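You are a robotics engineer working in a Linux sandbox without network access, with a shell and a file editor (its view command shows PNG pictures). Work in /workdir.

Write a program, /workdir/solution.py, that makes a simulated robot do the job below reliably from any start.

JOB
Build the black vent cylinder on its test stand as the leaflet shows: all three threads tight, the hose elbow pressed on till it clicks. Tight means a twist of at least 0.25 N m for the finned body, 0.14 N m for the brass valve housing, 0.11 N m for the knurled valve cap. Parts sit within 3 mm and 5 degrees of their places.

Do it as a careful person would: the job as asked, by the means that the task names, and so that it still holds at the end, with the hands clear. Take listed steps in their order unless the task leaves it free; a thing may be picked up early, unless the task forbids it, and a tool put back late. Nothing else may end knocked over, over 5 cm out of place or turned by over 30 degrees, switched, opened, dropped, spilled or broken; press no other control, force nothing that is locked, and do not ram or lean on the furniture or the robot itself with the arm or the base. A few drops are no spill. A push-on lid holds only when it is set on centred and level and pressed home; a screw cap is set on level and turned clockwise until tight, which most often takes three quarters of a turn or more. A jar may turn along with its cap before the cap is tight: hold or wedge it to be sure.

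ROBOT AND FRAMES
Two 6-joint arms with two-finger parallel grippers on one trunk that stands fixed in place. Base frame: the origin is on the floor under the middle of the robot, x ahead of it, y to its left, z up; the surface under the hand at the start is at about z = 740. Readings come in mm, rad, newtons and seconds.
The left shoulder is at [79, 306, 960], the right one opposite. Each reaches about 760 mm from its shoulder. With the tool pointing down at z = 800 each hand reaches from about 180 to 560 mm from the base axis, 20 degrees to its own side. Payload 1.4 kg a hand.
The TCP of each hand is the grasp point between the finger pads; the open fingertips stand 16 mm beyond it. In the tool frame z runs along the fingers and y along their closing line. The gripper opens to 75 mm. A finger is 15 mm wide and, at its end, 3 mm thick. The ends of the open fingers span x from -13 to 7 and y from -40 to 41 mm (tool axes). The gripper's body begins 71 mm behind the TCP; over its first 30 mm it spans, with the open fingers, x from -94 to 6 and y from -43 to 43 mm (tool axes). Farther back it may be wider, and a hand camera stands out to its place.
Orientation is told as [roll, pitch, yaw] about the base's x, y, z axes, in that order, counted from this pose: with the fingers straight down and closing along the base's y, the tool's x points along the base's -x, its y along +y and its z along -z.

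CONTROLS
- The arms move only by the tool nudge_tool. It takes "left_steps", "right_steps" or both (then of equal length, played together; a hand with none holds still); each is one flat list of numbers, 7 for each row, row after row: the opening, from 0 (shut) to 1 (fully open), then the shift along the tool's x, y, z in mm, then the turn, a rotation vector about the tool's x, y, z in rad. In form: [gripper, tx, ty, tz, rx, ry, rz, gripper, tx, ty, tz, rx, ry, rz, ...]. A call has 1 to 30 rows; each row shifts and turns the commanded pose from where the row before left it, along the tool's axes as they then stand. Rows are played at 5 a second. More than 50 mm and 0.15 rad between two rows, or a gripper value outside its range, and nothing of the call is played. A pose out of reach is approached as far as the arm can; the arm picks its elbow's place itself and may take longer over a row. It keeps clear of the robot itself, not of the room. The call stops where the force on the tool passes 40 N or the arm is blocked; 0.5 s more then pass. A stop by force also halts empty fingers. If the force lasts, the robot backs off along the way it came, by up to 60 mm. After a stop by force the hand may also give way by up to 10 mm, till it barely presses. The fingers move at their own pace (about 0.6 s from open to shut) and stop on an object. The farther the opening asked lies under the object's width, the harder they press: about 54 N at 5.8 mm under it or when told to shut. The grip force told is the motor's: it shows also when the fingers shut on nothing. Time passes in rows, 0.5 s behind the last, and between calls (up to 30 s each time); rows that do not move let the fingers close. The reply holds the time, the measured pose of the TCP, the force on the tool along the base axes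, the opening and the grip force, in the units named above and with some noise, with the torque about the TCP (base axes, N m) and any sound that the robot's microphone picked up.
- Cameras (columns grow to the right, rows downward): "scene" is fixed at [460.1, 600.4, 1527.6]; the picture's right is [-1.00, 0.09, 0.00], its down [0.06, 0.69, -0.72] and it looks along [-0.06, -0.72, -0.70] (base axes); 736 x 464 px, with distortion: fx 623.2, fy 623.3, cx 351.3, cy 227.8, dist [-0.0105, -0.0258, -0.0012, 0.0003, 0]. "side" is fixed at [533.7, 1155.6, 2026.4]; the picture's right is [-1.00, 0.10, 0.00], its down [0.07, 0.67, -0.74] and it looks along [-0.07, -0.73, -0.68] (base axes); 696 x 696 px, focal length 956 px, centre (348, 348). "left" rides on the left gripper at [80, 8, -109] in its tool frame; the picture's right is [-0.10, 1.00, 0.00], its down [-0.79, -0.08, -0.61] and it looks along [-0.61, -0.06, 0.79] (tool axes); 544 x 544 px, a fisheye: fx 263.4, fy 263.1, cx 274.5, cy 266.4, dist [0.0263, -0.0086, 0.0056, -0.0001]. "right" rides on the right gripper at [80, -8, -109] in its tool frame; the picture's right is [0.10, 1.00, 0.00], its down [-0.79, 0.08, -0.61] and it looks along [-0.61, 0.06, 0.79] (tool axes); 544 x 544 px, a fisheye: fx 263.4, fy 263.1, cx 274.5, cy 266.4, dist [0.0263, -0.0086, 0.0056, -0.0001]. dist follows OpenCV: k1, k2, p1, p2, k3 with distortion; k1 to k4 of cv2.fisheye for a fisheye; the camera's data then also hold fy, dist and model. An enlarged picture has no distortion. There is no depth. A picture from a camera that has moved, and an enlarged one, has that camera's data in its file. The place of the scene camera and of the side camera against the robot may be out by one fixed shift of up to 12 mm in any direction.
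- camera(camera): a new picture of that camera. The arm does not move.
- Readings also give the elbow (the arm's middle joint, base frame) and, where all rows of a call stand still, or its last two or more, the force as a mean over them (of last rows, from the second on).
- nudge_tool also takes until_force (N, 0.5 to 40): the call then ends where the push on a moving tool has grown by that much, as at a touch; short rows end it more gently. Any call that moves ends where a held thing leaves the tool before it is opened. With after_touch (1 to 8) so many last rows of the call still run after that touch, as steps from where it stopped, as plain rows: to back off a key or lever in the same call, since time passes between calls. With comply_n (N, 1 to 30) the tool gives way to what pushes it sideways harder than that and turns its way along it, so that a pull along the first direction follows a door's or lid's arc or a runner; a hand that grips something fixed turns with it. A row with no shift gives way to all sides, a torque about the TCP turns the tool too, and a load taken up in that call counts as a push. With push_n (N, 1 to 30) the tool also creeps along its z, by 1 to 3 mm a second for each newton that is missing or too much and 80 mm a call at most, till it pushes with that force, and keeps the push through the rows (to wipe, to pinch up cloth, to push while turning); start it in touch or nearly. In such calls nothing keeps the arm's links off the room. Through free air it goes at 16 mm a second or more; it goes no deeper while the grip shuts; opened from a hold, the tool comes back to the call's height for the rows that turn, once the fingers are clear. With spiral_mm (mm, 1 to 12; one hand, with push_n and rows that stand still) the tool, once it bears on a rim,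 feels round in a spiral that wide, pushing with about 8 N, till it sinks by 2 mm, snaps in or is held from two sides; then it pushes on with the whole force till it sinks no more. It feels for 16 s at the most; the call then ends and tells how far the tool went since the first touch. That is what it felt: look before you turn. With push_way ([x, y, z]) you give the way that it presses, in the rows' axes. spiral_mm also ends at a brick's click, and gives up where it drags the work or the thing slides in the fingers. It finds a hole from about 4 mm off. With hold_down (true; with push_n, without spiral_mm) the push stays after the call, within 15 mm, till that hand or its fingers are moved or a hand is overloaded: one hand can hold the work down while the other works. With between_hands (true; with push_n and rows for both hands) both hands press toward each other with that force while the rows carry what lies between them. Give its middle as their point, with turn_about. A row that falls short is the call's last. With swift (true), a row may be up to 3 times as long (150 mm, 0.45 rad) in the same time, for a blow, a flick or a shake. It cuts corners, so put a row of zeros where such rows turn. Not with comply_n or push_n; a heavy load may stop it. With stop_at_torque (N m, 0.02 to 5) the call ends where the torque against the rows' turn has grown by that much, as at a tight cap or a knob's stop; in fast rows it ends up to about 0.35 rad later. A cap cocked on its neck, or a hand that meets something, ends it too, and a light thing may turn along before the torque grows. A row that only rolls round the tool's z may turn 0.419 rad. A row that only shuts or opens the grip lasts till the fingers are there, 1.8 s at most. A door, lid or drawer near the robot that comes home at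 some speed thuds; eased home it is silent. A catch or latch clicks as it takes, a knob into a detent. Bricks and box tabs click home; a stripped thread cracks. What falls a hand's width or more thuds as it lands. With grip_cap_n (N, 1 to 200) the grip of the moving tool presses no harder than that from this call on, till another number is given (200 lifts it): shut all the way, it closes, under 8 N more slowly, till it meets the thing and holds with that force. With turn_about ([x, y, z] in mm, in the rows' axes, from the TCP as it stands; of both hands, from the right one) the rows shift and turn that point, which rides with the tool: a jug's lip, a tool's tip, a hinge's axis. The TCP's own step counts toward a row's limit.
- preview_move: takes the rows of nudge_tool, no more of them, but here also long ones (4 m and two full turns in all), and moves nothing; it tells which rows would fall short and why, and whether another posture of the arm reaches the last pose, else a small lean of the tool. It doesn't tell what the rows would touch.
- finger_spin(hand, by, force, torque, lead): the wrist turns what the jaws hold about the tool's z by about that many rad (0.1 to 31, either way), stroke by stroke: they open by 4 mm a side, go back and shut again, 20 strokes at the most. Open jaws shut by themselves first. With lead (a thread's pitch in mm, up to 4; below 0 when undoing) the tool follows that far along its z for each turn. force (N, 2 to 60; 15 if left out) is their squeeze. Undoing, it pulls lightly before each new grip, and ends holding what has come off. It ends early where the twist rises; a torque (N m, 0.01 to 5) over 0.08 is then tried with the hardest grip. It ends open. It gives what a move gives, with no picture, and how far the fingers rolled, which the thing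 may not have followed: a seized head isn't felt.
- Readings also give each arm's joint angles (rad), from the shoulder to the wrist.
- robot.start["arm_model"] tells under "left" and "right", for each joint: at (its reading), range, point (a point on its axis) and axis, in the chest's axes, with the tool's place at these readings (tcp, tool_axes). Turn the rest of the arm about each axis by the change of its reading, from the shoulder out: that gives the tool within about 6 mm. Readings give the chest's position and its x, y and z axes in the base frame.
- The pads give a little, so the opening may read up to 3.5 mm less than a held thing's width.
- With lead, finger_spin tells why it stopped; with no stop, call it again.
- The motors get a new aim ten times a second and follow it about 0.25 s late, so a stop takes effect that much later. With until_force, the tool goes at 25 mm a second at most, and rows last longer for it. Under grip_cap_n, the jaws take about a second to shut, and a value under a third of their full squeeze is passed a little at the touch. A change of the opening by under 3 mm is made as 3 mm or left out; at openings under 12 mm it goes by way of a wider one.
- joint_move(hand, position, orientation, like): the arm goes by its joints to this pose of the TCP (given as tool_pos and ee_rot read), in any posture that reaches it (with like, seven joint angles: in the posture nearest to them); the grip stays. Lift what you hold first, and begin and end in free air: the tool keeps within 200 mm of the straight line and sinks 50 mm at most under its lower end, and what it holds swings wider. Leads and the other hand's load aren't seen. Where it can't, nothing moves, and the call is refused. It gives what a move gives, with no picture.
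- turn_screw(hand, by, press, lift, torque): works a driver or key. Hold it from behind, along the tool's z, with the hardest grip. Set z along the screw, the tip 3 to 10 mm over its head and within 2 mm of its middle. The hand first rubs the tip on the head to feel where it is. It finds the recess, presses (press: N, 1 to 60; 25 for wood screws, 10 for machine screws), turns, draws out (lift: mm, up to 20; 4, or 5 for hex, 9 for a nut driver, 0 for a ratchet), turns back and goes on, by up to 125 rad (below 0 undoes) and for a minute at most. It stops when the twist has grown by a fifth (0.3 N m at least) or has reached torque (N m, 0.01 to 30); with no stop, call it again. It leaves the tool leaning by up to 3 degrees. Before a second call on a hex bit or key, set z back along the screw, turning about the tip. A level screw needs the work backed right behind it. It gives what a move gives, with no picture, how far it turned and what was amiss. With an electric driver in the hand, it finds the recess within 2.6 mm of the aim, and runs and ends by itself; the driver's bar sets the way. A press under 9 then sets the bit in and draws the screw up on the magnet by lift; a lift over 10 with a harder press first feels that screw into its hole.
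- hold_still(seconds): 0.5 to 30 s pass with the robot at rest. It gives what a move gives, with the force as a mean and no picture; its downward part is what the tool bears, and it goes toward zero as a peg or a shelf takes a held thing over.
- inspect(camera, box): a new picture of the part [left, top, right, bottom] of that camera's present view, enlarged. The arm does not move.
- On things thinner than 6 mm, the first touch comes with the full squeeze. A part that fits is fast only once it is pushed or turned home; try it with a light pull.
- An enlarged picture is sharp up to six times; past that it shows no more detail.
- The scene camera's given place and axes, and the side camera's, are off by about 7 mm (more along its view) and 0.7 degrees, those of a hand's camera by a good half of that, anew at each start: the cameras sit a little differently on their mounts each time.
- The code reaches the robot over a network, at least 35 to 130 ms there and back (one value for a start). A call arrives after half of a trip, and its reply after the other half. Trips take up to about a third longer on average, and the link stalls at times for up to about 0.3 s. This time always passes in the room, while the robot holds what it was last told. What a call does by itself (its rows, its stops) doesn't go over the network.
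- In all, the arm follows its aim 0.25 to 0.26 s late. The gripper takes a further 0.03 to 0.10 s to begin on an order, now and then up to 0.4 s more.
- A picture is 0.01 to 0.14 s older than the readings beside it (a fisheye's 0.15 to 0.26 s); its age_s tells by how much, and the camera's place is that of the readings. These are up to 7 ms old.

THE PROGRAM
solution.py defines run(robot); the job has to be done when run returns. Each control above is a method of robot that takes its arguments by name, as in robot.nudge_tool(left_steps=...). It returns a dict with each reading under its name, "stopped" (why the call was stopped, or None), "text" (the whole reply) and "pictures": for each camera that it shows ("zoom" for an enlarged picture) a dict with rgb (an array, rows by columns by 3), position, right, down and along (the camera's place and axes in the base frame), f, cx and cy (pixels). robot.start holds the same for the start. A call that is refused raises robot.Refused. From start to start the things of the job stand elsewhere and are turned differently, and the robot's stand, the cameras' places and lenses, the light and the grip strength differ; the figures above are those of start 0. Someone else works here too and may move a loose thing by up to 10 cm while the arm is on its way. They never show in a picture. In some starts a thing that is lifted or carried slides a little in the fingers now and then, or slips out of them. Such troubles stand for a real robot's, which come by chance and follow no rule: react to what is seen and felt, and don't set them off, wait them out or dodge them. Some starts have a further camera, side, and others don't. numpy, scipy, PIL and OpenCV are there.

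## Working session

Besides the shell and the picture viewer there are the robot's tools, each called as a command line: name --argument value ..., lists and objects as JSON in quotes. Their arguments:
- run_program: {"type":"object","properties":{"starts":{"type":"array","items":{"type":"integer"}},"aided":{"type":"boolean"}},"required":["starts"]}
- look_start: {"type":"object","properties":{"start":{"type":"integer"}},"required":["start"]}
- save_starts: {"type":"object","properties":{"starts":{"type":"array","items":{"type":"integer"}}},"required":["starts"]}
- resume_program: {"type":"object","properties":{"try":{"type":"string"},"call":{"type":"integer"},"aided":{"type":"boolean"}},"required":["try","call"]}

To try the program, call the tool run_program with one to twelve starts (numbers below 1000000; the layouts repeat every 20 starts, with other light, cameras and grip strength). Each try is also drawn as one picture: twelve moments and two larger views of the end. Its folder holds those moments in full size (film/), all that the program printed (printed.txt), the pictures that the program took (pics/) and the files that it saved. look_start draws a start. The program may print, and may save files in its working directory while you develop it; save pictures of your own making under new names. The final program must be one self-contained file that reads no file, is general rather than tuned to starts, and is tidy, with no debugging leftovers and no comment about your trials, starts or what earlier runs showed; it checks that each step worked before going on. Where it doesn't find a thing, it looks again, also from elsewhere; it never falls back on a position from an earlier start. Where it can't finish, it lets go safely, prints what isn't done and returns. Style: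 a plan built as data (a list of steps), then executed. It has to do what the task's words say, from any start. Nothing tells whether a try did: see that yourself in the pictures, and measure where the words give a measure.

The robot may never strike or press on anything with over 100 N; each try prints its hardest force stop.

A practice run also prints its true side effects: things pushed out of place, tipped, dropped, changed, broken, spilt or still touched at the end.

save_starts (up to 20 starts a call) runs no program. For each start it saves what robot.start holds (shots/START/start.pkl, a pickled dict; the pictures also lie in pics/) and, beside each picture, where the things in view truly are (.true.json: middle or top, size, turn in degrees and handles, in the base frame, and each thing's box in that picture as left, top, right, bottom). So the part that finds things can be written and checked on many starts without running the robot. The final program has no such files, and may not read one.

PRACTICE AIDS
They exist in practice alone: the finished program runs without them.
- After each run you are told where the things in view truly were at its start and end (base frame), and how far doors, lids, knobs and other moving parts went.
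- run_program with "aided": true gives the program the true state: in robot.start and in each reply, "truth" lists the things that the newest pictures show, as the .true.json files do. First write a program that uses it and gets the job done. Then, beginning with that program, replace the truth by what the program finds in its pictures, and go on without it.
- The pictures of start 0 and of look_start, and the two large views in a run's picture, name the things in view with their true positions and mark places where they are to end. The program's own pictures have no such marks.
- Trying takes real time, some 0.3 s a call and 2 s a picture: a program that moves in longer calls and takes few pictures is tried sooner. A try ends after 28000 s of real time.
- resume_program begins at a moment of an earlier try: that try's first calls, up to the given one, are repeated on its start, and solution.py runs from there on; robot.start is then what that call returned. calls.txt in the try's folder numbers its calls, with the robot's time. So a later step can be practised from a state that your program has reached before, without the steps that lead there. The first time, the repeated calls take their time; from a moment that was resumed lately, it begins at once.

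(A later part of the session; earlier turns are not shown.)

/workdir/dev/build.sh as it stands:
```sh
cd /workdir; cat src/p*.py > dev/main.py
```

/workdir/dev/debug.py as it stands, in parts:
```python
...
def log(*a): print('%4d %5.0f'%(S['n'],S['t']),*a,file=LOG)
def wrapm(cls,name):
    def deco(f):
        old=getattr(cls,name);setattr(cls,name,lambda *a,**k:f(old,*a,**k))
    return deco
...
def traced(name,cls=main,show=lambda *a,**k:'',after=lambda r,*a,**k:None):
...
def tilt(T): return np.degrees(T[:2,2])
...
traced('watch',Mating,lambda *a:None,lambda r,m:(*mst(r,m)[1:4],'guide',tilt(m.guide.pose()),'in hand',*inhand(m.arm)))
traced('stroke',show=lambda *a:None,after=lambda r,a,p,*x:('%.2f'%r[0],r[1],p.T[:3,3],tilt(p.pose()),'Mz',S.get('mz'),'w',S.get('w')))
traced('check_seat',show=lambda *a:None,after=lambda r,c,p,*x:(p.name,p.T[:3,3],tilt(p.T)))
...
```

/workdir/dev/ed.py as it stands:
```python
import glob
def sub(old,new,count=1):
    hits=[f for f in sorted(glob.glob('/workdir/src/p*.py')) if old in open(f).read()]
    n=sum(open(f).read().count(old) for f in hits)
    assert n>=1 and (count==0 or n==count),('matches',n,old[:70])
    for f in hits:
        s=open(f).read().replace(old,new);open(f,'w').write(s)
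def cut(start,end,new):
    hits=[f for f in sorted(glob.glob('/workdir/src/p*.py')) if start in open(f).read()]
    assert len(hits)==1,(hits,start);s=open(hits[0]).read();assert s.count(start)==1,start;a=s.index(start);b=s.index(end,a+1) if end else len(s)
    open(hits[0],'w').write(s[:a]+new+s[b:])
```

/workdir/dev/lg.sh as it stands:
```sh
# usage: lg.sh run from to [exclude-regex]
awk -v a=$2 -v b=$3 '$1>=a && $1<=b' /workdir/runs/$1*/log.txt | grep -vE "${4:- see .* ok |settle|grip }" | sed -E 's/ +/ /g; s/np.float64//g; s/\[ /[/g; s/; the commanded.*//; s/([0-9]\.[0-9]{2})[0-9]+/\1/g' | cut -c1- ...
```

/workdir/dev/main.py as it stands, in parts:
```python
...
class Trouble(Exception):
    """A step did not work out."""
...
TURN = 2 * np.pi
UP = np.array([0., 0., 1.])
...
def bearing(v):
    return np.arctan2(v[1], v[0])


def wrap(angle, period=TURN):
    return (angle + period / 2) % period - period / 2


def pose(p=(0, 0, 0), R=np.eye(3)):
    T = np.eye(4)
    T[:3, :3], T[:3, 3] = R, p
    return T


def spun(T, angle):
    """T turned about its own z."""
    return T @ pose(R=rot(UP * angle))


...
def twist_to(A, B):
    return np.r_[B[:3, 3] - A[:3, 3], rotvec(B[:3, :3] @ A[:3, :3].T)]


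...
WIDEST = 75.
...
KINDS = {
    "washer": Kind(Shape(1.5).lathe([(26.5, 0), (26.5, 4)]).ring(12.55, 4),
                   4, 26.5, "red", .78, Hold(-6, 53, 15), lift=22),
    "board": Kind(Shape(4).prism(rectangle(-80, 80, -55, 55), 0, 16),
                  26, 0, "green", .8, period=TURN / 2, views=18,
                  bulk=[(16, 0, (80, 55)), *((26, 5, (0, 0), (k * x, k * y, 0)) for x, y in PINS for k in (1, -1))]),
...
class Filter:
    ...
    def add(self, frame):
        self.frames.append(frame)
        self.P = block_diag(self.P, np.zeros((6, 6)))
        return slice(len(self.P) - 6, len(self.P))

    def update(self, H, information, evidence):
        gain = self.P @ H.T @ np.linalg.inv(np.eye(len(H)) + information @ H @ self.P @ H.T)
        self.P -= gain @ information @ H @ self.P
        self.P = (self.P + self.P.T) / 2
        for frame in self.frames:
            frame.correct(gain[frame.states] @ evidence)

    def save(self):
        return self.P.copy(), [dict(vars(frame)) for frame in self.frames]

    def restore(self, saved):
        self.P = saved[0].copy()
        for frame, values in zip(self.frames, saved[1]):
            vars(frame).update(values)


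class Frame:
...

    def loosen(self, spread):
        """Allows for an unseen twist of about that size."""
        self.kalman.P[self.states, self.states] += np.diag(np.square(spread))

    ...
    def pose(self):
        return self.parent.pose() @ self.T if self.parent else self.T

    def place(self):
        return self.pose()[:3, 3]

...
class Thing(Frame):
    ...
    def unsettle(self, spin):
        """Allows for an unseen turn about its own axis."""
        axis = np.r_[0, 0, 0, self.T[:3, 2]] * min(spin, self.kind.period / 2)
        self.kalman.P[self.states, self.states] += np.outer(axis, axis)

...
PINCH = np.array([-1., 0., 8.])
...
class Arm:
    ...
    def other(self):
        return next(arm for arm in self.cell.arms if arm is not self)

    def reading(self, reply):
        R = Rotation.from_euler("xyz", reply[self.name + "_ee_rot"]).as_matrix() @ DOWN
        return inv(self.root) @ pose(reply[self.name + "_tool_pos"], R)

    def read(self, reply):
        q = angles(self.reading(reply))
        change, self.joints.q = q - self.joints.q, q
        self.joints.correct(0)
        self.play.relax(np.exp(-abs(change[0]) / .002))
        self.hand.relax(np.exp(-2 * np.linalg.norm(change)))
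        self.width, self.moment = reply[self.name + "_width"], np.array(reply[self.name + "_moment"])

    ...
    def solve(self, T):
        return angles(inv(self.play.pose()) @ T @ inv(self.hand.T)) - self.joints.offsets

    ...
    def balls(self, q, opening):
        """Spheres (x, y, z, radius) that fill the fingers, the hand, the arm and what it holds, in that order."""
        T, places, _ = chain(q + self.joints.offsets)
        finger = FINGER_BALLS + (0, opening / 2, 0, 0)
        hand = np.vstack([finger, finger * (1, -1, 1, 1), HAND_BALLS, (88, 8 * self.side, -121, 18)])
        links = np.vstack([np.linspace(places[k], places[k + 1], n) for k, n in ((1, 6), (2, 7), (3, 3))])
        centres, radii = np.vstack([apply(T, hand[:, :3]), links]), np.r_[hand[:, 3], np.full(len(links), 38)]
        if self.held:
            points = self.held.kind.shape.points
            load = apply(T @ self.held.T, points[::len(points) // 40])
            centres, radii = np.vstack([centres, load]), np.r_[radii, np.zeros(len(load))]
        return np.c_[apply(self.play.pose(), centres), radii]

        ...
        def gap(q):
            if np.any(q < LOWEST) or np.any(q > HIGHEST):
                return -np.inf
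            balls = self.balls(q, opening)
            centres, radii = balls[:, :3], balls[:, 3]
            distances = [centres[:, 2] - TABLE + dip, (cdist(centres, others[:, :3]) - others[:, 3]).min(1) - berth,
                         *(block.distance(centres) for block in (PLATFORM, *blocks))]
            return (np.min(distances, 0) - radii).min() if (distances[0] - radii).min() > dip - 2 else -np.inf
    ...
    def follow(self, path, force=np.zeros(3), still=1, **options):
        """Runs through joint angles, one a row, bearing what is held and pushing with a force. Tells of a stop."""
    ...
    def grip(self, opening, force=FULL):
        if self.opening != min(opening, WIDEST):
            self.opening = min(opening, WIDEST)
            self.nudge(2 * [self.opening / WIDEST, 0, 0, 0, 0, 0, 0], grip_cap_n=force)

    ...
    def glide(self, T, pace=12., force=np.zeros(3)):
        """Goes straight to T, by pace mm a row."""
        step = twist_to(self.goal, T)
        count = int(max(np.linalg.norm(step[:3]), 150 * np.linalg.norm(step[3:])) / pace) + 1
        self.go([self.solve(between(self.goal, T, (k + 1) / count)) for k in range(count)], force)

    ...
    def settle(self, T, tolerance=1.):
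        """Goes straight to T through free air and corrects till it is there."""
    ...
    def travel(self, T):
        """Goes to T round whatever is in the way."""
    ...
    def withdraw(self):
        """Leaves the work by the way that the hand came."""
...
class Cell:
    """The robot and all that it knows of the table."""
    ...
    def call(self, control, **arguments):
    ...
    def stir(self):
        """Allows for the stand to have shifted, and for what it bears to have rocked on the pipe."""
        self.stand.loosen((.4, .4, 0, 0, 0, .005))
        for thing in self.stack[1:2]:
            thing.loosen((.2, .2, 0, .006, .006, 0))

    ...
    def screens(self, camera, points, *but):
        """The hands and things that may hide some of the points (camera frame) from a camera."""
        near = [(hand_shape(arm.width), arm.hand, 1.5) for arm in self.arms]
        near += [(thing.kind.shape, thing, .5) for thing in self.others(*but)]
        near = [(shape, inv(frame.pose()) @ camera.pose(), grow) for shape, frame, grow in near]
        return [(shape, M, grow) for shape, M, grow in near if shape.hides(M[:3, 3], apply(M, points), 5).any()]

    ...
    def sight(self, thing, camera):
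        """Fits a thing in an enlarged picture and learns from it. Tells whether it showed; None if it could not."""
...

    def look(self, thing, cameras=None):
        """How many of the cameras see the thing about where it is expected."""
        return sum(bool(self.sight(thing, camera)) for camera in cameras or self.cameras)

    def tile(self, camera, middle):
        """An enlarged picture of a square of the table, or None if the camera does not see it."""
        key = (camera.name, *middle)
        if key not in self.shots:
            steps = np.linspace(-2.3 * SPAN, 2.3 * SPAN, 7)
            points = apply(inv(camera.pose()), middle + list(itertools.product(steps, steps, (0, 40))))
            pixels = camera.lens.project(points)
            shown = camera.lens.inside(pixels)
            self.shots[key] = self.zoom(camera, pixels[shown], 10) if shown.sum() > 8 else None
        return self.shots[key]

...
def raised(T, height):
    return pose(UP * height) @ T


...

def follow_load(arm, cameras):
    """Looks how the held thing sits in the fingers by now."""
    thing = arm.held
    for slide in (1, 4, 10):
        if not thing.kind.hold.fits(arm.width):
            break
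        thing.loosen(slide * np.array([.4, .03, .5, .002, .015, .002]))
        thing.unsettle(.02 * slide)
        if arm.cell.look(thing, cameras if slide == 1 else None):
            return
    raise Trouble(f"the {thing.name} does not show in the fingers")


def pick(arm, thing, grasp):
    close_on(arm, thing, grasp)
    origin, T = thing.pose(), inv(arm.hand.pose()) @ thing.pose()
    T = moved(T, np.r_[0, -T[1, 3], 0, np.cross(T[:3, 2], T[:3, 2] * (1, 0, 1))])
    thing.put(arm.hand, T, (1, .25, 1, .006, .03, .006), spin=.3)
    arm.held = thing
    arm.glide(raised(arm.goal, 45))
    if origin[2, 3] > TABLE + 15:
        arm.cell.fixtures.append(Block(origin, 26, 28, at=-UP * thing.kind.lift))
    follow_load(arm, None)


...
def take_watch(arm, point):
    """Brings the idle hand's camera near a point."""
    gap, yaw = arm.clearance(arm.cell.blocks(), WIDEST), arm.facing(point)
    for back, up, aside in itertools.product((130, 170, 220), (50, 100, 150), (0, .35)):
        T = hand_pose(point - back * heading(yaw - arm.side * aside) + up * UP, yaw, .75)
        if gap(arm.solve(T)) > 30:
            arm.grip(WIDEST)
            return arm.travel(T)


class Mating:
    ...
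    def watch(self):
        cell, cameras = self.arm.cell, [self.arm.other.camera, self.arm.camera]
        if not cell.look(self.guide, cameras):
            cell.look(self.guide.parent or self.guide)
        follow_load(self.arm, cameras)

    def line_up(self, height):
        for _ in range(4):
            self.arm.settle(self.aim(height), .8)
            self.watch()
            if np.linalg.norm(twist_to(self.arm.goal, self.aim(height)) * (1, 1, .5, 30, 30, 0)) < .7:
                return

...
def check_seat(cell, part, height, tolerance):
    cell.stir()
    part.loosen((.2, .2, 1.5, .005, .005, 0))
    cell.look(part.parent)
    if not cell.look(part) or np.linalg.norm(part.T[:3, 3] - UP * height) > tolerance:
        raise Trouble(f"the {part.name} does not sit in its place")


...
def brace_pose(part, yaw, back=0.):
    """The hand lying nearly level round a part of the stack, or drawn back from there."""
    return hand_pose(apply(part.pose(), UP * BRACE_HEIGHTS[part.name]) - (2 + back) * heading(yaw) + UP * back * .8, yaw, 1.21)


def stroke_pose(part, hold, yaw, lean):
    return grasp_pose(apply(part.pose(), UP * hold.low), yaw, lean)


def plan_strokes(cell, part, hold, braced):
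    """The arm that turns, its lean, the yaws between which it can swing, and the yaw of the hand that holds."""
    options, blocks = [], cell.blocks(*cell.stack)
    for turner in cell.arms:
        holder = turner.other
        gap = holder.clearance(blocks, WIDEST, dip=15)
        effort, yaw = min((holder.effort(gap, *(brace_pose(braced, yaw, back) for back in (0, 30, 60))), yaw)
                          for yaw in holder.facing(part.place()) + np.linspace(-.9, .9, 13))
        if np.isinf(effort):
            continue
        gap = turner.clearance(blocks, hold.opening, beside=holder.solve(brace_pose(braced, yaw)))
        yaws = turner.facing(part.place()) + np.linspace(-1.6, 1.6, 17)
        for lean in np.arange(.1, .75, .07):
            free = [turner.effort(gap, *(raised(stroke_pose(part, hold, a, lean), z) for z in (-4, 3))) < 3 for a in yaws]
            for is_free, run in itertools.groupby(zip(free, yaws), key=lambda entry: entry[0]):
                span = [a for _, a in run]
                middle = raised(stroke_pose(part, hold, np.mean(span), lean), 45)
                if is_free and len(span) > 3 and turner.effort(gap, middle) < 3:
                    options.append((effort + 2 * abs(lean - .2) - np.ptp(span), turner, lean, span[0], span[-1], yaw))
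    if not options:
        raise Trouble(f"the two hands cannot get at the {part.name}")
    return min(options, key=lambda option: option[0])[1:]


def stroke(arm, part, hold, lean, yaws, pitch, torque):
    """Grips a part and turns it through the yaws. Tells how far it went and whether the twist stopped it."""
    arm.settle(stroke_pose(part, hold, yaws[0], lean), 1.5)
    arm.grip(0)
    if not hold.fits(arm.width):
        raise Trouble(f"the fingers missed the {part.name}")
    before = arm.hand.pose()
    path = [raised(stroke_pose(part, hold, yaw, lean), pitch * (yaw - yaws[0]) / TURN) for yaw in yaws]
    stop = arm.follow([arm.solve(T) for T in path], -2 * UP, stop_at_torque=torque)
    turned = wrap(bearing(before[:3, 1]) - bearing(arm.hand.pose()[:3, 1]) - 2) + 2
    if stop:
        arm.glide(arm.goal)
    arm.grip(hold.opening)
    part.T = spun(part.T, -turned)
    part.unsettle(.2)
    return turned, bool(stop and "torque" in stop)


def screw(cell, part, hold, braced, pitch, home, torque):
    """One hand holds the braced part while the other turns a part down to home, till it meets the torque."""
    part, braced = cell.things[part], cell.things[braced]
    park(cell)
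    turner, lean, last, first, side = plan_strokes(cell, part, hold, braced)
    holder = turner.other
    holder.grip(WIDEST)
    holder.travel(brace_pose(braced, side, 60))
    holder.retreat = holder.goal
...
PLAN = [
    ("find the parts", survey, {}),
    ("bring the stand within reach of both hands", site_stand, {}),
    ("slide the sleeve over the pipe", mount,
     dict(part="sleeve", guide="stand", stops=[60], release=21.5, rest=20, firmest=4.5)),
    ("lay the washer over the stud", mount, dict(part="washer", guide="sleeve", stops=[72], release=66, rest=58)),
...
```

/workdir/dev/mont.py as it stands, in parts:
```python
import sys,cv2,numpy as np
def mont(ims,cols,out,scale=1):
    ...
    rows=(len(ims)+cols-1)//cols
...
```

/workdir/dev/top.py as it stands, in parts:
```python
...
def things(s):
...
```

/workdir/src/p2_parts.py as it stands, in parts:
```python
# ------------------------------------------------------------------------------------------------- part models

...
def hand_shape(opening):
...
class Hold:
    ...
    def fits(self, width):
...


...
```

View /workdir/tmp/a.png

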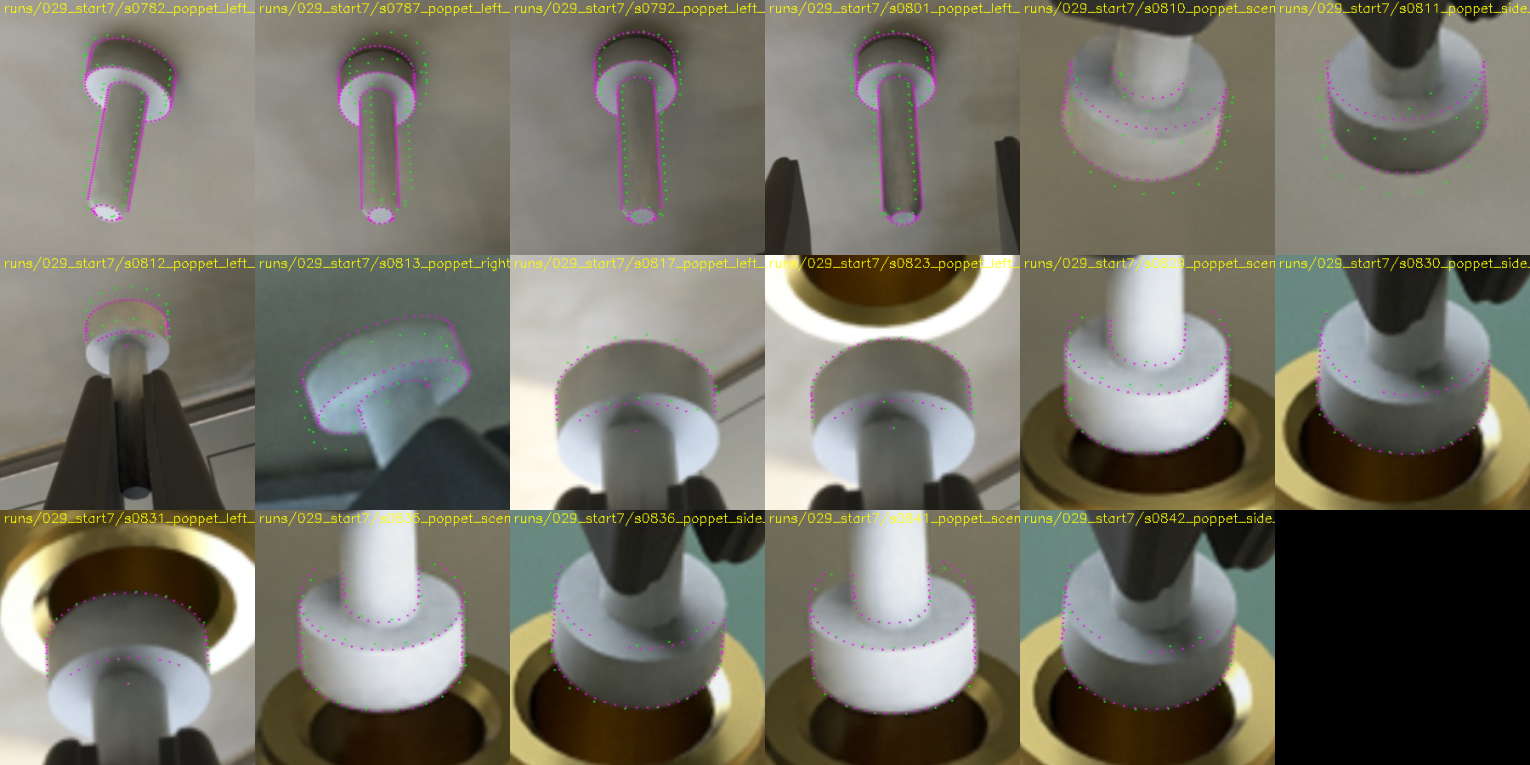

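```bash
cd /workdir/dev; python - <<'E'
from ed import *
sub("for k, n in ((1, 6), (2, 7), (3, 3))])","for k, n in ((1, 6), (2, 7), (3, 3))])[2:]")
sub("near = [(hand_shape(arm.width), arm.hand, 1.5) for arm in self.arms]","near = [(hand_shape(arm.width + 3.5), arm.hand, 1.) for arm in self.arms]")
cut("    def look(self, thing","    def tile(",'''    def look(self, thing, cameras=None):
        """Tells whether any camera sees the thing about where it is expected; None if it is hidden from all."""
        results = [self.sight(thing, camera) for camera in cameras or self.cameras]
        return max((result for result in results if result is not None), default=None)

''')
cut("def follow_load(","def pick(",'''def follow_load(arm):
    """Looks how the held thing sits in the fingers by now. Tells whether it showed."""
    thing = arm.held
    if not thing.kind.hold.fits(arm.width):
        raise Trouble(f"the {thing.name} has left the fingers")
    for slide in (1, 4, 10):
        saved = arm.cell.kalman.save()
        pivot = np.r_[np.cross((0, 1, 0), thing.T[:3, 3] - PINCH), 0, 1, 0]
        thing.loosen(slide * np.array([.3, .03, .4, .002, 0, .002]), slide * .008 * pivot)
        thing.unsettle(.02 * slide)
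        seen = arm.cell.look(thing)
        if seen is not False:
            return seen
        arm.cell.kalman.restore(saved)
    return False


''')
sub('''    def loosen(self, spread):
        """Allows for an unseen twist of about that size."""
        self.kalman.P[self.states, self.states] += np.diag(np.square(spread))''','''    def loosen(self, spread, twist=np.zeros(6)):
        """Allows for unseen shifts and turns of about that spread, and for one of about that twist either way."""
        self.kalman.P[self.states, self.states] += np.diag(np.square(spread)) + np.outer(twist, twist)''')
sub('''        axis = np.r_[0, 0, 0, self.T[:3, 2]] * min(spin, self.kind.period / 2)
        self.kalman.P[self.states, self.states] += np.outer(axis, axis)''','''        self.loosen(np.zeros(6), np.r_[0, 0, 0, self.T[:3, 2]] * min(spin, self.kind.period / 2))''')
sub("follow_load(arm, None)","follow_load(arm)",0)
sub("(1, .25, 1, .006, .03, .006), spin=.3","(1, .25, 1, .006, .015, .006), spin=.3")
cut("        cell, cameras = self.arm.cell, [self","    def line_up",'''        if not self.arm.cell.look(self.guide) and self.guide.parent:
            self.arm.cell.look(self.guide.parent)
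        follow_load(self.arm)

''')
sub("if gap(arm.solve(T)) > 30:","if gap(arm.solve(T)) > 25:")
cut("def stroke(","def screw(",'''class Wrench:
    """A hand that turns a part of the stack stroke by stroke and feels the twist."""

    def __init__(self, arm, part, hold, lean, last, first):
        self.arm, self.part, self.hold, self.lean, self.last, self.first = arm, part, hold, lean, last, first
        self.yaw, self.twists = (first + last) / 2, [.06]

    def aim(self, yaw, height=0.):
        return raised(stroke_pose(self.part, self.hold, yaw, self.lean), height)

    def twist(self):
        """The twist last felt, beyond that of the free run."""
        return self.twists[-1] - np.percentile(self.twists, 40)

    def arrive(self):
        arm = self.arm
        arm.grip(self.hold.opening)
        arm.travel(self.aim(self.yaw, 45))
        arm.retreat = arm.goal
        arm.cell.stir()
        arm.cell.look(self.part)
        arm.settle(self.aim(self.yaw, 30), 2.5)
        arm.glide(self.aim(self.yaw, 1))

    def swing(self, yaw, pace, height=0., force=0., **options):
        yaws = np.linspace(self.yaw, yaw, int(abs(yaw - self.yaw) / pace) + 2)[1:]
        stop = self.arm.follow([self.arm.solve(self.aim(a, height)) for a in yaws], -UP * force, **options)
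        self.yaw = yaw + wrap(bearing(self.arm.goal[:3, 1]) - TURN / 4 - yaw)
        return stop

    def regrip(self):
        arm, hold = self.arm, self.hold
        arm.grip(hold.opening)
        self.swing(self.first - ((self.first + .2 - hold.yaws - bearing(self.part.pose()[:3, 0])) % TURN - .2).min().clip(0), .14, 1)
        arm.cell.stir()
        self.part.unsettle(.2)
        arm.cell.look(self.part, [arm.camera])
        arm.settle(self.aim(self.yaw), 1.5)
        arm.grip(0)

    def turn(self, angle, pitch):
        """Turns the part clockwise by up to that angle, with a new grip if need be. Tells how far it went."""
        if self.arm.opening or self.yaw < self.last + .05:
            self.regrip()
            angle = min(angle, .2)
        if not self.hold.fits(self.arm.width):
            raise Trouble(f"the fingers have no hold on the {self.part.name}")
        start = self.yaw
        self.swing(max(start - angle, self.last), .12, force=2., stop_at_torque=.6)
        self.part.T = raised(spun(self.part.T, self.yaw - start), pitch * (self.yaw - start) / TURN)
        self.twists.append(self.arm.moment[2])
        return start - self.yaw

    def leave(self):
        self.swing(self.yaw + self.twist() / 10, .1)
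        self.arm.grip(self.hold.opening)
        self.swing((self.first + self.last) / 2, .14, 2)
        self.arm.withdraw()


def brace(arm, part, yaw):
    arm.grip(WIDEST)
    arm.travel(brace_pose(part, yaw, 60))
    arm.retreat = arm.goal
    arm.cell.look(part)
    for back in (45, 10, 0):
        arm.settle(brace_pose(part, yaw, back), 1.5)
    arm.grip(0)
    if not part.kind.hold.fits(arm.width):
        raise Trouble(f"the fingers missed the {part.name}")


''')
cut("    holder = turner.other\n    holder.grip(WIDEST)","# ------",'''    brace(turner.other, braced, side)
    wrench = Wrench(turner, part, hold, lean, last, first)
    wrench.arrive()
    to_go, strained = (part.T[2, 3] - home) / pitch * TURN, 0
    while wrench.twist() < torque and strained < .9:
        if to_go < -2.5 * TURN:
            raise Trouble(f"the {part.name} does not come tight")
        snug = wrench.twist() > .35 * torque
        turned = wrench.turn(.07 if snug else max(to_go - .7 * TURN, .3), pitch * (to_go > 0))
        to_go, strained = to_go - turned, (strained + turned) * snug
    wrench.leave()
    turner.other.withdraw()
    check_seat(cell, part, home, 1.2)


''')
E
cd ..; sh dev/build.sh; python - <<'E'
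s=open('/workdir/dev/debug.py').read()
a=s.index("traced('stroke'");b=s.index("\n",a)
s=s[:a]+"traced('turn',Wrench,lambda *a:None,lambda r,w,*x:('%.2f z %.2f tw %.2f Mz %.2f %.2f'%(r,w.part.T[2,3],w.twist(),w.arm.moment[2],w.arm.other.moment[2]),'w',w.arm.width,twist_to(w.arm.goal,w.arm.hand.pose())*[1,1,1,57,57,57]))\ntraced('regrip',Wrench,lambda *a:None,lambda r,w:(tilt(w.part.pose()),[(n[:2],S['truth'][n]['yaw'],S['truth'][n]['foot_top_z'][0]) for n in (w.part.name,w.part.parent.name)]))"+s[b:]
s+='''
import copyreg
@wrapm(Cell,'__init__')
def _(old,self,robot):
    old(self,robot)
    if S.get('load'):
        self.__dict__.clear();u=pickle.Unpickler(open(S['load'],'rb'));u.persistent_load=lambda k:self;self.__dict__.update(u.load());self.robot=robot
        for t in self.things.values(): t.kind=KINDS[t.name]
def snapshot(cell,i):
    d={k:v for k,v in cell.__dict__.items() if k!='robot'};d['shots']={}
    p=pickle.Pickler(open('step%02d_%d.pkl'%(i,S['n']),'wb'));p.persistent_id=lambda o:1 if o is cell else None;p.dump(d)
def play(robot,load=None,last=99,attempts=None):
    first=0
    if load:
        import glob
        f=S['load']=glob.glob('/workdir/runs/'+load+'*')[0];first,S['n']=map(int,f.split('step')[-1][:-4].split('_'))
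    def snap(i,f):
        def g(cell,**k):
            if i not in S.setdefault('snaps',[]): S['snaps'].append(i);snapshot(cell,i)
            return f(cell,**k)
        return g
    main.PLAN[:]=[(t,snap(i,f),a) for i,(t,f,a) in enumerate(main.PLAN)][first:last+1]
    if attempts: main.ATTEMPTS=attempts
    main.run(robot);print('cpu %.0f'%time.process_time())
'''
open('/workdir/dev/debug.py','w').write(s)
E
cat > solution.py <<'E'
import sys;sys.path.insert(0,'/workdir/dev')
from debug import *
def run(robot):
    play(robot,attempts=1)
E
```

```text
(no output)
```

run_program --starts '[7,3,0,18]' --aided true

```text
start 7: the program ran to its end; ended at 894 s after 1014 calls; force stops 0; side effects: none; picture: runs/030_start7/film.png
truly, at the start (base frame, mm): vent test stand middle [344.0, 128.0, 770.0], turned -169.0 degrees; vent sleeve middle [301.0, 334.0, 776.0], turned -4.0 degrees; sealing washer middle [511.0, 436.0, 764.0], turned 178.0 degrees; valve poppet middle [562.0, 93.0, 753.0], turned 1.0 degrees; valve spring middle [528.0, -76.0, 751.0], turned -49.0 degrees; finned body middle [439.0, 256.0, 801.0], turned -79.0 degrees; brass valve housing middle [454.0, 149.0, 759.0], turned 175.0 degrees; knurled valve cap middle [560.0, -163.0, 757.0], turned -164.0 degrees; hose elbow middle [462.0, -227.0, 751.0], turned 165.0 degrees; washer rest middle [511.0, 436.0, 753.0], turned -92.0 degrees; valve parts board middle [445.0, -105.0, 753.0], turned -90.0 degrees; vent leaflet middle [729.0, 143.0, 873.0], turned -84.0 degrees
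truly, at the end (base frame, mm): vent test stand middle [344.0, 128.0, 770.0], turned -169.0 degrees; vent sleeve middle [344.0, 129.0, 796.0], turned -57.0 degrees; sealing washer middle [344.0, 129.0, 820.0], turned 124.0 degrees; valve poppet middle [345.0, 128.0, 972.0], turned -13.0 degrees; valve spring middle [344.0, 128.0, 976.0], turned 9.0 degrees; finned body middle [344.0, 129.0, 883.0], turned -90.0 degrees; brass valve housing middle [344.0, 129.0, 954.0], turned -117.0 degrees; knurled valve cap middle [344.0, 129.0, 988.0], turned -158.0 degrees; hose elbow middle [462.0, -227.0, 751.0], turned 165.0 degrees; valve parts board middle [445.0, -105.0, 753.0], turned -90.0 degrees; vent leaflet middle [729.0, 143.0, 873.0], turned -84.0 degrees
screw the cap tight: the left arm has no free way
Not done: screw the cap tight; press the hose elbow on till it clicks; clear the hands
cpu 58

start 3: the program ran to its end; ended at 911 s after 924 calls; force stops 0; side effects: none; picture: runs/030_start3/film.png
truly, at the start (base frame, mm): vent test stand middle [665.0, -109.0, 770.0], turned 71.0 degrees; vent sleeve middle [355.0, -213.0, 776.0], turned -13.0 degrees; sealing washer middle [463.0, 69.0, 764.0], turned -170.0 degrees; valve poppet middle [506.0, -532.0, 753.0], turned 172.0 degrees; valve spring middle [462.0, -237.0, 751.0], turned 73.0 degrees; finned body middle [624.0, 26.0, 801.0], turned -11.0 degrees; brass valve housing middle [475.0, -132.0, 759.0], turned -149.0 degrees; knurled valve cap middle [572.0, -240.0, 757.0], turned 12.0 degrees; hose elbow middle [665.0, -233.0, 751.0], turned -168.0 degrees; washer rest middle [463.0, 69.0, 753.0], turned -80.0 degrees; valve parts board middle [545.0, -405.0, 753.0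], turned -90.0 degrees; black coax plug middle [519.0, 297.0, 747.0], turned -90.0 degrees
truly, at the end (base frame, mm): vent test stand middle [441.0, -111.0, 770.0], turned 70.0 degrees; vent sleeve middle [441.0, -111.0, 796.0], turned -7.0 degrees; sealing washer middle [441.0, -111.0, 820.0], turned 166.0 degrees; valve poppet middle [506.0, -532.0, 753.0], turned 172.0 degrees; valve spring middle [462.0, -237.0, 751.0], turned 73.0 degrees; finned body middle [441.0, -111.0, 883.0], turned -17.0 degrees; brass valve housing middle [441.0, -111.0, 954.0], turned -140.0 degrees; knurled valve cap middle [572.0, -240.0, 757.0], turned 12.0 degrees; hose elbow middle [665.0, -233.0, 751.0], turned -168.0 degrees; valve parts board middle [545.0, -405.0, 753.0], turned -90.0 degrees; black coax plug middle [519.0, 297.0, 747.0], turned -90.0 degrees; black coax plug middle [519.0, 353.0, 747.0], turned -90.0 degrees; white coax plug middle [519.0, 387.0, 747.0], turned -90.0 degrees; white coax plug middle [519.0, 443.0, 747.0], turned -90.0 degrees; washer rest middle [463.0, 69.0, 753.0], turned -80.0 degrees; test load middle [610.0, 530.0, 791.0], turned -90.0 degrees
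drop in the poppet, head down: the fingers missed the poppet
Not done: drop in the poppet, head down; set the spring over the poppet; start the cap on the housing; screw the cap tight; press the hose elbow on till it clicks; clear the hands
cpu 48

start 0: the program ran to its end; ended at 1238 s after 1267 calls; force stops 0; side effects: none; picture: runs/030_start0/film.png
truly, at the start (base frame, mm): vent test stand middle [360.0, -54.0, 770.0], turned 165.0 degrees; vent sleeve middle [518.0, 75.0, 776.0], turned 121.0 degrees; sealing washer middle [644.0, 138.0, 764.0], turned 157.0 degrees; valve poppet middle [588.0, -150.0, 753.0], turned -18.0 degrees; valve spring middle [457.0, -296.0, 751.0], turned -20.0 degrees; finned body middle [617.0, -85.0, 801.0], turned 22.0 degrees; brass valve housing middle [427.0, -336.0, 759.0], turned -100.0 degrees; knurled valve cap middle [254.0, -459.0, 757.0], turned 27.0 degrees; hose elbow middle [365.0, -198.0, 751.0], turned -123.0 degrees; valve parts board middle [311.0, -318.0, 753.0], turned -135.0 degrees; vent leaflet middle [739.0, -323.0, 873.0], turned -120.0 degrees
truly, at the end (base frame, mm): vent test stand middle [360.0, -55.0, 770.0], turned 165.0 degrees; vent sleeve middle [360.0, -55.0, 796.0], turned 99.0 degrees; sealing washer middle [360.0, -55.0, 820.0], turned 123.0 degrees; valve poppet middle [360.0, -55.0, 972.0], turned 5.0 degrees; valve spring middle [361.0, -55.0, 976.0], turned 18.0 degrees; finned body middle [360.0, -55.0, 883.0], turned 45.0 degrees; brass valve housing middle [360.0, -55.0, 954.0], turned -113.0 degrees; knurled valve cap middle [360.0, -55.0, 984.0], turned 50.0 degrees; hose elbow middle [356.0, -62.0, 1003.0], turned -120.0 degrees; valve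 parts board middle [311.0, -318.0, 753.0], turned -135.0 degrees
The vent cylinder is built.
cpu 66

start 18: the program ran to its end; ended at 529 s after 617 calls; force stops 0; side effects: none; picture: runs/030_start18/film.png
truly, at the start (base frame, mm): vent test stand middle [560.0, 209.0, 770.0], turned -95.0 degrees; vent sleeve middle [389.0, 134.0, 776.0], turned 127.0 degrees; sealing washer middle [540.0, 328.0, 764.0], turned 150.0 degrees; valve poppet middle [463.0, 35.0, 753.0], turned -34.0 degrees; valve spring middle [425.0, -100.0, 751.0], turned -10.0 degrees; finned body middle [331.0, 277.0, 801.0], turned -115.0 degrees; brass valve housing middle [695.0, -38.0, 759.0], turned 30.0 degrees; knurled valve cap middle [485.0, -228.0, 757.0], turned -27.0 degrees; hose elbow middle [646.0, -189.0, 751.0], turned -150.0 degrees; valve parts board middle [545.0, -105.0, 753.0], turned -90.0 degrees; washer rest middle [540.0, 328.0, 753.0], turned -120.0 degrees
truly, at the end (base frame, mm): vent test stand middle [506.0, 152.0, 770.0], turned -94.0 degrees; vent sleeve middle [506.0, 153.0, 796.0], turned 136.0 degrees; sealing washer middle [505.0, 153.0, 820.0], turned 129.0 degrees; valve poppet middle [463.0, 35.0, 753.0], turned -34.0 degrees; valve spring middle [425.0, -100.0, 751.0], turned -10.0 degrees; finned body middle [506.0, 153.0, 883.0], turned -115.0 degrees; brass valve housing middle [660.0, 55.0, 752.0], turned -4.0 degrees; knurled valve cap middle [485.0, -228.0, 757.0], turned -27.0 degrees; hose elbow middle [646.0, -189.0, 751.0], turned -150.0 degrees; valve parts board middle [545.0, -105.0, 753.0], turned -90.0 degrees; vent leaflet middle [844.0, 66.0, 873.0], turned -86.0 degrees; washer rest middle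 [540.0, 328.0, 753.0], turned -120.0 degrees; black coax plug middle [520.0, 597.0, 747.0], turned -90.0 degrees
start the brass housing in the body: the housing is no longer where it stood
Not done: start the brass housing in the body; screw the brass housing tight; drop in the poppet, head down; set the spring over the poppet; start the cap on the housing; screw the cap tight; press the hose elbow on till it clicks; clear the hands
cpu 40
```

```bash
cd /workdir; sh dev/lg.sh 030_start18 598 700 xx;  sh dev/lg.sh 030_start3 900 1000 xx; grep -h '   !' runs/030*/log.txt | cut -c1-150; python dev/mont.py tmp/a.png 6 0.85 $(ls runs/030_start18/s0*housing*.jpg | tail -6) $(ls runs/030_start3/s0*poppet*.jpg | tail -4)
```

```text
 598 508 see body side ok q=0.57 sh=0.89 d2=4 w2=3 [-0.7 0. 2.2 -0.1 1.9 1.3] err [-4.7 -1.7 -0.6]
 599 508 see body left ok q=0.52 sh=0.87 d2=1 w2=0 [-0.6 -0.2 0.5 0. 0.4 -0.5] err [-4.6 -1.7 -0.6]
 600 508 see body right ok q=0.72 sh=0.73 d2=1 w2=0 [-0.1 0.1 -0. -0.2 -0.4 -0.1] err [-4.7 -1.8 -0.6]
 600 508 < check_seat body [-0. -0.2 62.1] [0.1 -0. ]
 600 508 >> mount housing cpu 38
 604 519 see stand left ok q=0.80 sh=0.55 d2=0 w2=0 [1. 0.4 0.2 -0.1 0.3 0. ] err [-3.7 -0.6 -0. ]
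 605 519 see cap right ok q=0.83 sh=1.00 d2=1 w2=1 [-1.3 0.3 -1.5 0.3 -0.1 -0.2] err [-6. -1.9 0. ]
 606 519 see housing right ok q=0.72 sh=1.00 d2=0 w2=0 [-0.4 -0.4 -0.3 -0.1 0.1 0.1] err [-4.6 -2.7 -0.1]
 607 519 see elbow right ok q=0.75 sh=1.00 d2=0 w2=1 [0.2 -0.5 1.3 0.2 -0.3 -0.2] err [-5.9 -2.7 -0. ]
 608 519 see poppet left ok q=0.68 sh=1.00 d2=0 w2=0 [0.6 0.3 0.2 0. 0.1 0.1] err [-6.2 -0.4 0. ]
 609 519 see spring right ok q=0.68 sh=1.00 d2=1 w2=2 [0.1 -0.4 0.2 1. -0.1 -0.4] err [-6.1 -1.3 0. ]
 609 519 >> pick ('right', 'housing', 'lean 0.80 r 674')
 613 528 see housing right NO q=0.15 sh=1.00 d2=4 w2=1 [-1.9 1.9 0.3 -0.2 -0. -0. ] err [30.5 -95.5 6.9]
 614 528 see housing scene NO q=0.06 sh=1.00 d2=0 w2=0 [0.7 -0.3 0.1 -0.1 0. 0. ] err [30.5 -95.5 6.9]
 615 528 see housing side NO q=0.04 sh=0.99 d2=0 w2=0 [0.2 0. 0.1 0. 0.1 0.2] err [30.5 -95.5 6.9]
 616 528 see housing left NO q=0.17 sh=1.00 d2=1 w2=1 [-0.6 -0.6 -0.8 0.4 -0. -0.4] err [30.5 -95.5 6.9]
 617 528 see housing right NO q=0.15 sh=1.00 d2=4 w2=2 [-1.7 2.1 -0.8 -0. 0.1 0.2] err [30.5 -95.5 6.9]
 617 528 TROUBLE in pick the housing is no longer where it stood
 617 528 TROUBLE in mount the housing is no longer where it stood
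 905 891 settle right 7 [-13.8 7.9 -14.2 1.3 2.4 0.1]
 907 892 see poppet right ok q=0.77 sh=1.00 d2=0 w2=0 [-0.5 0. -0. -0. -0. 0. ] err [1. -3. 0.]
 914 900 settle right 7 [-16.1 9.7 -14.4 1.3 2.5 -0. ]
 916 901 see poppet right ok q=0.77 sh=1.00 d2=0 w2=0 [0.1 0.2 -0. -0.1 -0. -0. ] err [1.1 -3. 0. ]
 923 908 settle right 7 [-15.4 9. -14.9 1.4 2.6 -0. ]
 924 910 grip right 0.0
 924 910 TROUBLE in pick the fingers missed the poppet
 924 910 TROUBLE in mount the fingers missed the poppet
1253  1224    ! None ['heard: snap']
```

View /workdir/runs/030_start18/film.png

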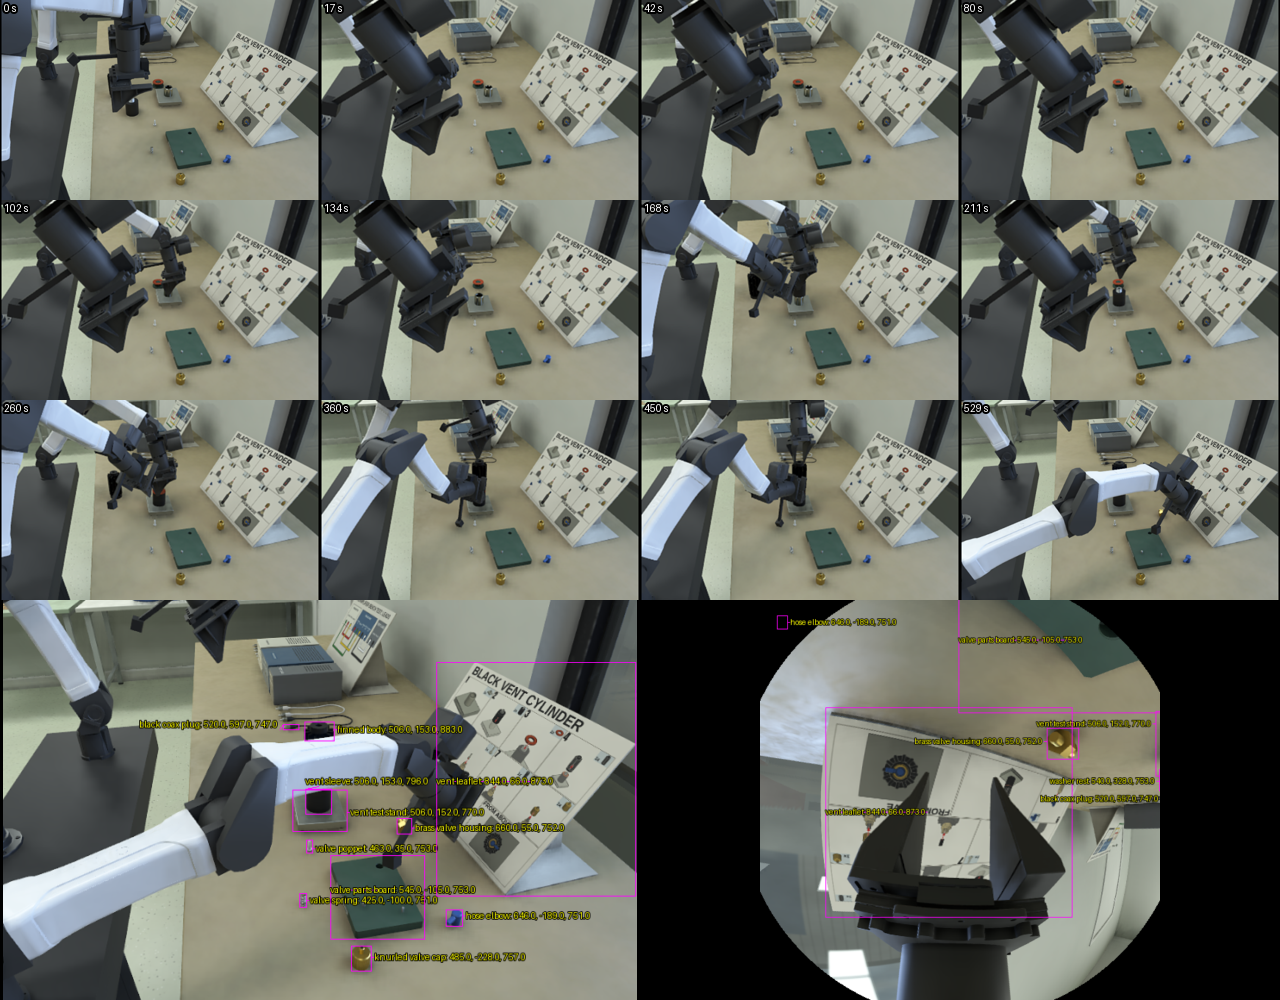

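```bash
cd /workdir; cat > dev/snap.py <<'E'
import sys,pickle,glob;sys.path.insert(0,'/workdir/dev')
from main import *
np.set_printoptions(precision=1,suppress=True,linewidth=200)
def load(f):
    c=Cell.__new__(Cell);u=pickle.Unpickler(open(f,'rb'));u.persistent_load=lambda k:c;c.__dict__.update(u.load());return c
if __name__=='__main__':
  for f in sorted(glob.glob(sys.argv[1])):
    c=load(f);print(f[5:],*[np.int32(a.sag*1000) for a in c.arms])
E
python dev/snap.py 'runs/030_start[03]/step*.pkl'; python dev/snap.py 'runs/030_start18/step*.pkl' | tail -2; sed -n 609,613p runs/030_start18/calls.txt | cut -c1-200; ls runs/030_start18/pics | tail -3; cat runs/030_start18/pics/$(ls runs/030_start18/pics | grep -v true| grep json | tail -1) | tr -d ' \n' | cut -c1-400
```

```text
030_start0/step00_0.pkl [0 0 0 0 0 0] [0 0 0 0 0 0]
030_start0/step01_141.pkl [0 0 0 0 0 0] [0 0 0 0 0 0]
030_start0/step02_150.pkl [0 0 0 0 0 0] [0 0 0 0 0 0]
030_start0/step03_256.pkl [  1  -4   3 -10   0   2] [0 0 0 0 0 0]
030_start0/step04_347.pkl [ 2  0  4 -4  0  2] [0 0 0 0 0 0]
030_start0/step05_444.pkl [ 2  0  4 -4  0  2] [-5 -1 -2 -1 -4 -4]
030_start0/step06_566.pkl [ 1  3 -7  1  4  0] [  4 -15  34 -16  -3  -1]
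030_start0/step07_658.pkl [ 1  3 -7  1  4  0] [ -2 -18  47 -30   0   3]
030_start0/step08_778.pkl [-3  1  0 -3  0 -3] [ -4  -9  30 -16  -3  -7]
030_start0/step09_869.pkl [-3  1  0 -3  0 -3] [ -4 -19  35 -17  -1   0]
030_start0/step10_947.pkl [-3  1  0 -3  0 -3] [ -2 -18  44 -27  -2  -2]
030_start0/step11_1046.pkl [-3  1  0 -3  0 -3] [ -5 -25  43 -21  -4  -4]
030_start0/step12_1164.pkl [-3  4 -7  0 -2 -3] [ -5 -14  37 -14  -5  -6]
030_start0/step13_1265.pkl [-3  4 -7  0 -2 -3] [ -3 -22  41 -41  -6   3]
030_start3/step00_0.pkl [0 0 0 0 0 0] [0 0 0 0 0 0]
030_start3/step01_140.pkl [0 0 0 0 0 0] [0 0 0 0 0 0]
030_start3/step02_255.pkl [0 0 0 0 0 0] [ 0  1  8 -6  5  0]
030_start3/step03_356.pkl [0 0 0 0 0 0] [-1 -2  0 -7  6 -2]
030_start3/step04_451.pkl [0 0 0 0 0 0] [-2  7  1 -2  7  0]
030_start3/step05_547.pkl [  0  -4  -7 -11  -6  -2] [-2  7  1 -2  7  0]
030_start3/step06_665.pkl [  0   6 -13  10   0  -1] [ -3   4   6  -3  -2 -10]
030_start3/step07_755.pkl [  0   6 -13  10   0  -1] [  1  -5  10 -10   4   0]
030_start3/step08_886.pkl [ -2   4 -10   3  -3  -2] [ -2  -8  26 -29   7  42]
030_start18/step05_477.pkl [ 0 -1 -5  7 10 11] [0 0 0 0 0 0]
030_start18/step06_600.pkl [  0  18 -22  10   0   0] [ 3  6 -1  0  0  0]
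609 519.9 s inspect
610 521.7 s nudge_tool
611 526.7 s nudge_tool
612 527.8 s hold_still
613 527.9 s inspect
662_zoom.png
663_zoom.json
663_zoom.png
{"position":[571.5,-110.6,840.4],"right":[-0.5547,0.8279,-0.0832],"down":[0.0024,0.1016,0.9948],"along":[0.832,0.5517,-0.0584],"f":1164.8,"cx":244.2,"cy":752.5,"age_s":0.22}
```

```bash
cd /workdir; cat >> dev/debug.py <<'E'
import re
@wrapm(Cell,'call')
def _(old,self,control,**k):
    r=old(self,control,**k)
    for l in r['text'].splitlines():
        key=re.sub(r'[-0-9., \[\]]+','',l)
        if key not in S.setdefault('lines',set()):
            S['lines'].add(key)
            if S['n']>12 and ':' not in l[:22]: log('   TEXT',l[:300])
    return r
@wrapm(Arm,'follow')
def _(old,self,path,*a,**k):
    r=old(self,path,*a,**k);d=twist_to(self.command,self.reading(S['r']))*[1,1,1,57,57,57]
    if np.abs(d[:3]).max()>9 or np.abs(d[3:]).max()>1.5: log('   OFF',self.name,d,'q',self.joints.q,'sag',np.int32(self.sag*1000))
    return r
E
cat > solution.py <<'E'
import sys;sys.path.insert(0,'/workdir/dev')
from debug import *
@wrapm(Arm,'go')
def _(old,self,path,*a):
    if S['n']<609 or S['n']>660: return old(self,path,*a)
    for i in range(0,len(path),2):
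        old(self,path[i:i+2],*a);self.cell.call('camera',camera='side');log(self.hand.place(),S['truth']['housing']['centre'])
def run(robot):
    play(robot,'030_start18/step06',last=6,attempts=1)
E
```

```text
(no output)
```

resume_program --try "030_start18" --call 600 --aided true

```text
start 18: the program crashed; ended at 510 s after 0 calls; force stops 0; side effects: none; picture: runs/031_start18/film.png
truly, at the start (base frame, mm): vent test stand middle [560.0, 209.0, 770.0], turned -95.0 degrees; vent sleeve middle [389.0, 134.0, 776.0], turned 127.0 degrees; sealing washer middle [540.0, 328.0, 764.0], turned 150.0 degrees; valve poppet middle [463.0, 35.0, 753.0], turned -34.0 degrees; valve spring middle [425.0, -100.0, 751.0], turned -10.0 degrees; finned body middle [331.0, 277.0, 801.0], turned -115.0 degrees; brass valve housing middle [695.0, -38.0, 759.0], turned 30.0 degrees; knurled valve cap middle [485.0, -228.0, 757.0], turned -27.0 degrees; hose elbow middle [646.0, -189.0, 751.0], turned -150.0 degrees; valve parts board middle [545.0, -105.0, 753.0], turned -90.0 degrees; washer rest middle [540.0, 328.0, 753.0], turned -120.0 degrees
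truly, at the end (base frame, mm): vent test stand middle [506.0, 152.0, 770.0], turned -94.0 degrees; vent sleeve middle [506.0, 153.0, 796.0], turned 136.0 degrees; sealing washer middle [505.0, 153.0, 820.0], turned 129.0 degrees; valve poppet middle [463.0, 35.0, 753.0], turned -34.0 degrees; valve spring middle [425.0, -100.0, 751.0], turned -10.0 degrees; finned body middle [506.0, 153.0, 883.0], turned -115.0 degrees; brass valve housing middle [695.0, -38.0, 759.0], turned 30.0 degrees; knurled valve cap middle [485.0, -228.0, 757.0], turned -27.0 degrees; hose elbow middle [646.0, -189.0, 751.0], turned -150.0 degrees; valve parts board middle [545.0, -105.0, 753.0], turned -90.0 degrees; washer rest middle [540.0, 328.0, 753.0], turned -120.0 degrees; vent leaflet middle [844.0, 66.0, 873.0], turned -86.0 degrees
Traceback (most recent call last):
  File "solution.py", line 9, in run
    play(robot,'030_start18/step06',last=6,attempts=1)
    ~~~~^^^^^^^^^^^^^^^^^^^^^^^^^^^^^^^^^^^^^^^^^^^^^^
  File "/workdir/dev/debug.py", line 108, in play
    main.run(robot);print('cpu %.0f'%time.process_time())
    ~~~~~~~~^^^^^^^
  File "/workdir/dev/main.py", line 1657, in run
    cell = Cell(robot)
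  File "/workdir/dev/debug.py", line 11, in <lambda>
    old=getattr(cls,name);setattr(cls,name,lambda *a,**k:f(old,*a,**k))
                                                         ~^^^^^^^^^^^^
  File "/workdir/dev/debug.py", line 89, in _
    old(self,robot)
    ~~~^^^^^^^^^^^^
  File "/workdir/dev/main.py", line 917, in __init__
    self.arms = [Arm(self, "left"), Arm(self, "right")]
                 ~~~^^^^^^^^^^^^^^
  File "/workdir/dev/main.py", line 730, in __init__
    self.camera = Camera(kalman, name, start["pictures"][name], self.hand, self.root @ self.reading(start),
                                       ~~~~~~~~~~~~~~~~~^^^^^^
KeyError: 'left'
```

```bash
cd /workdir; python - <<'E'
s=open('/workdir/dev/debug.py').read()
s=s.replace("    old(self,robot)\n    if S.get('load'):","    if not S.get('load'): old(self,robot)\n    else:")
open('/workdir/dev/debug.py','w').write(s)
E
```

```text
(no output)
```

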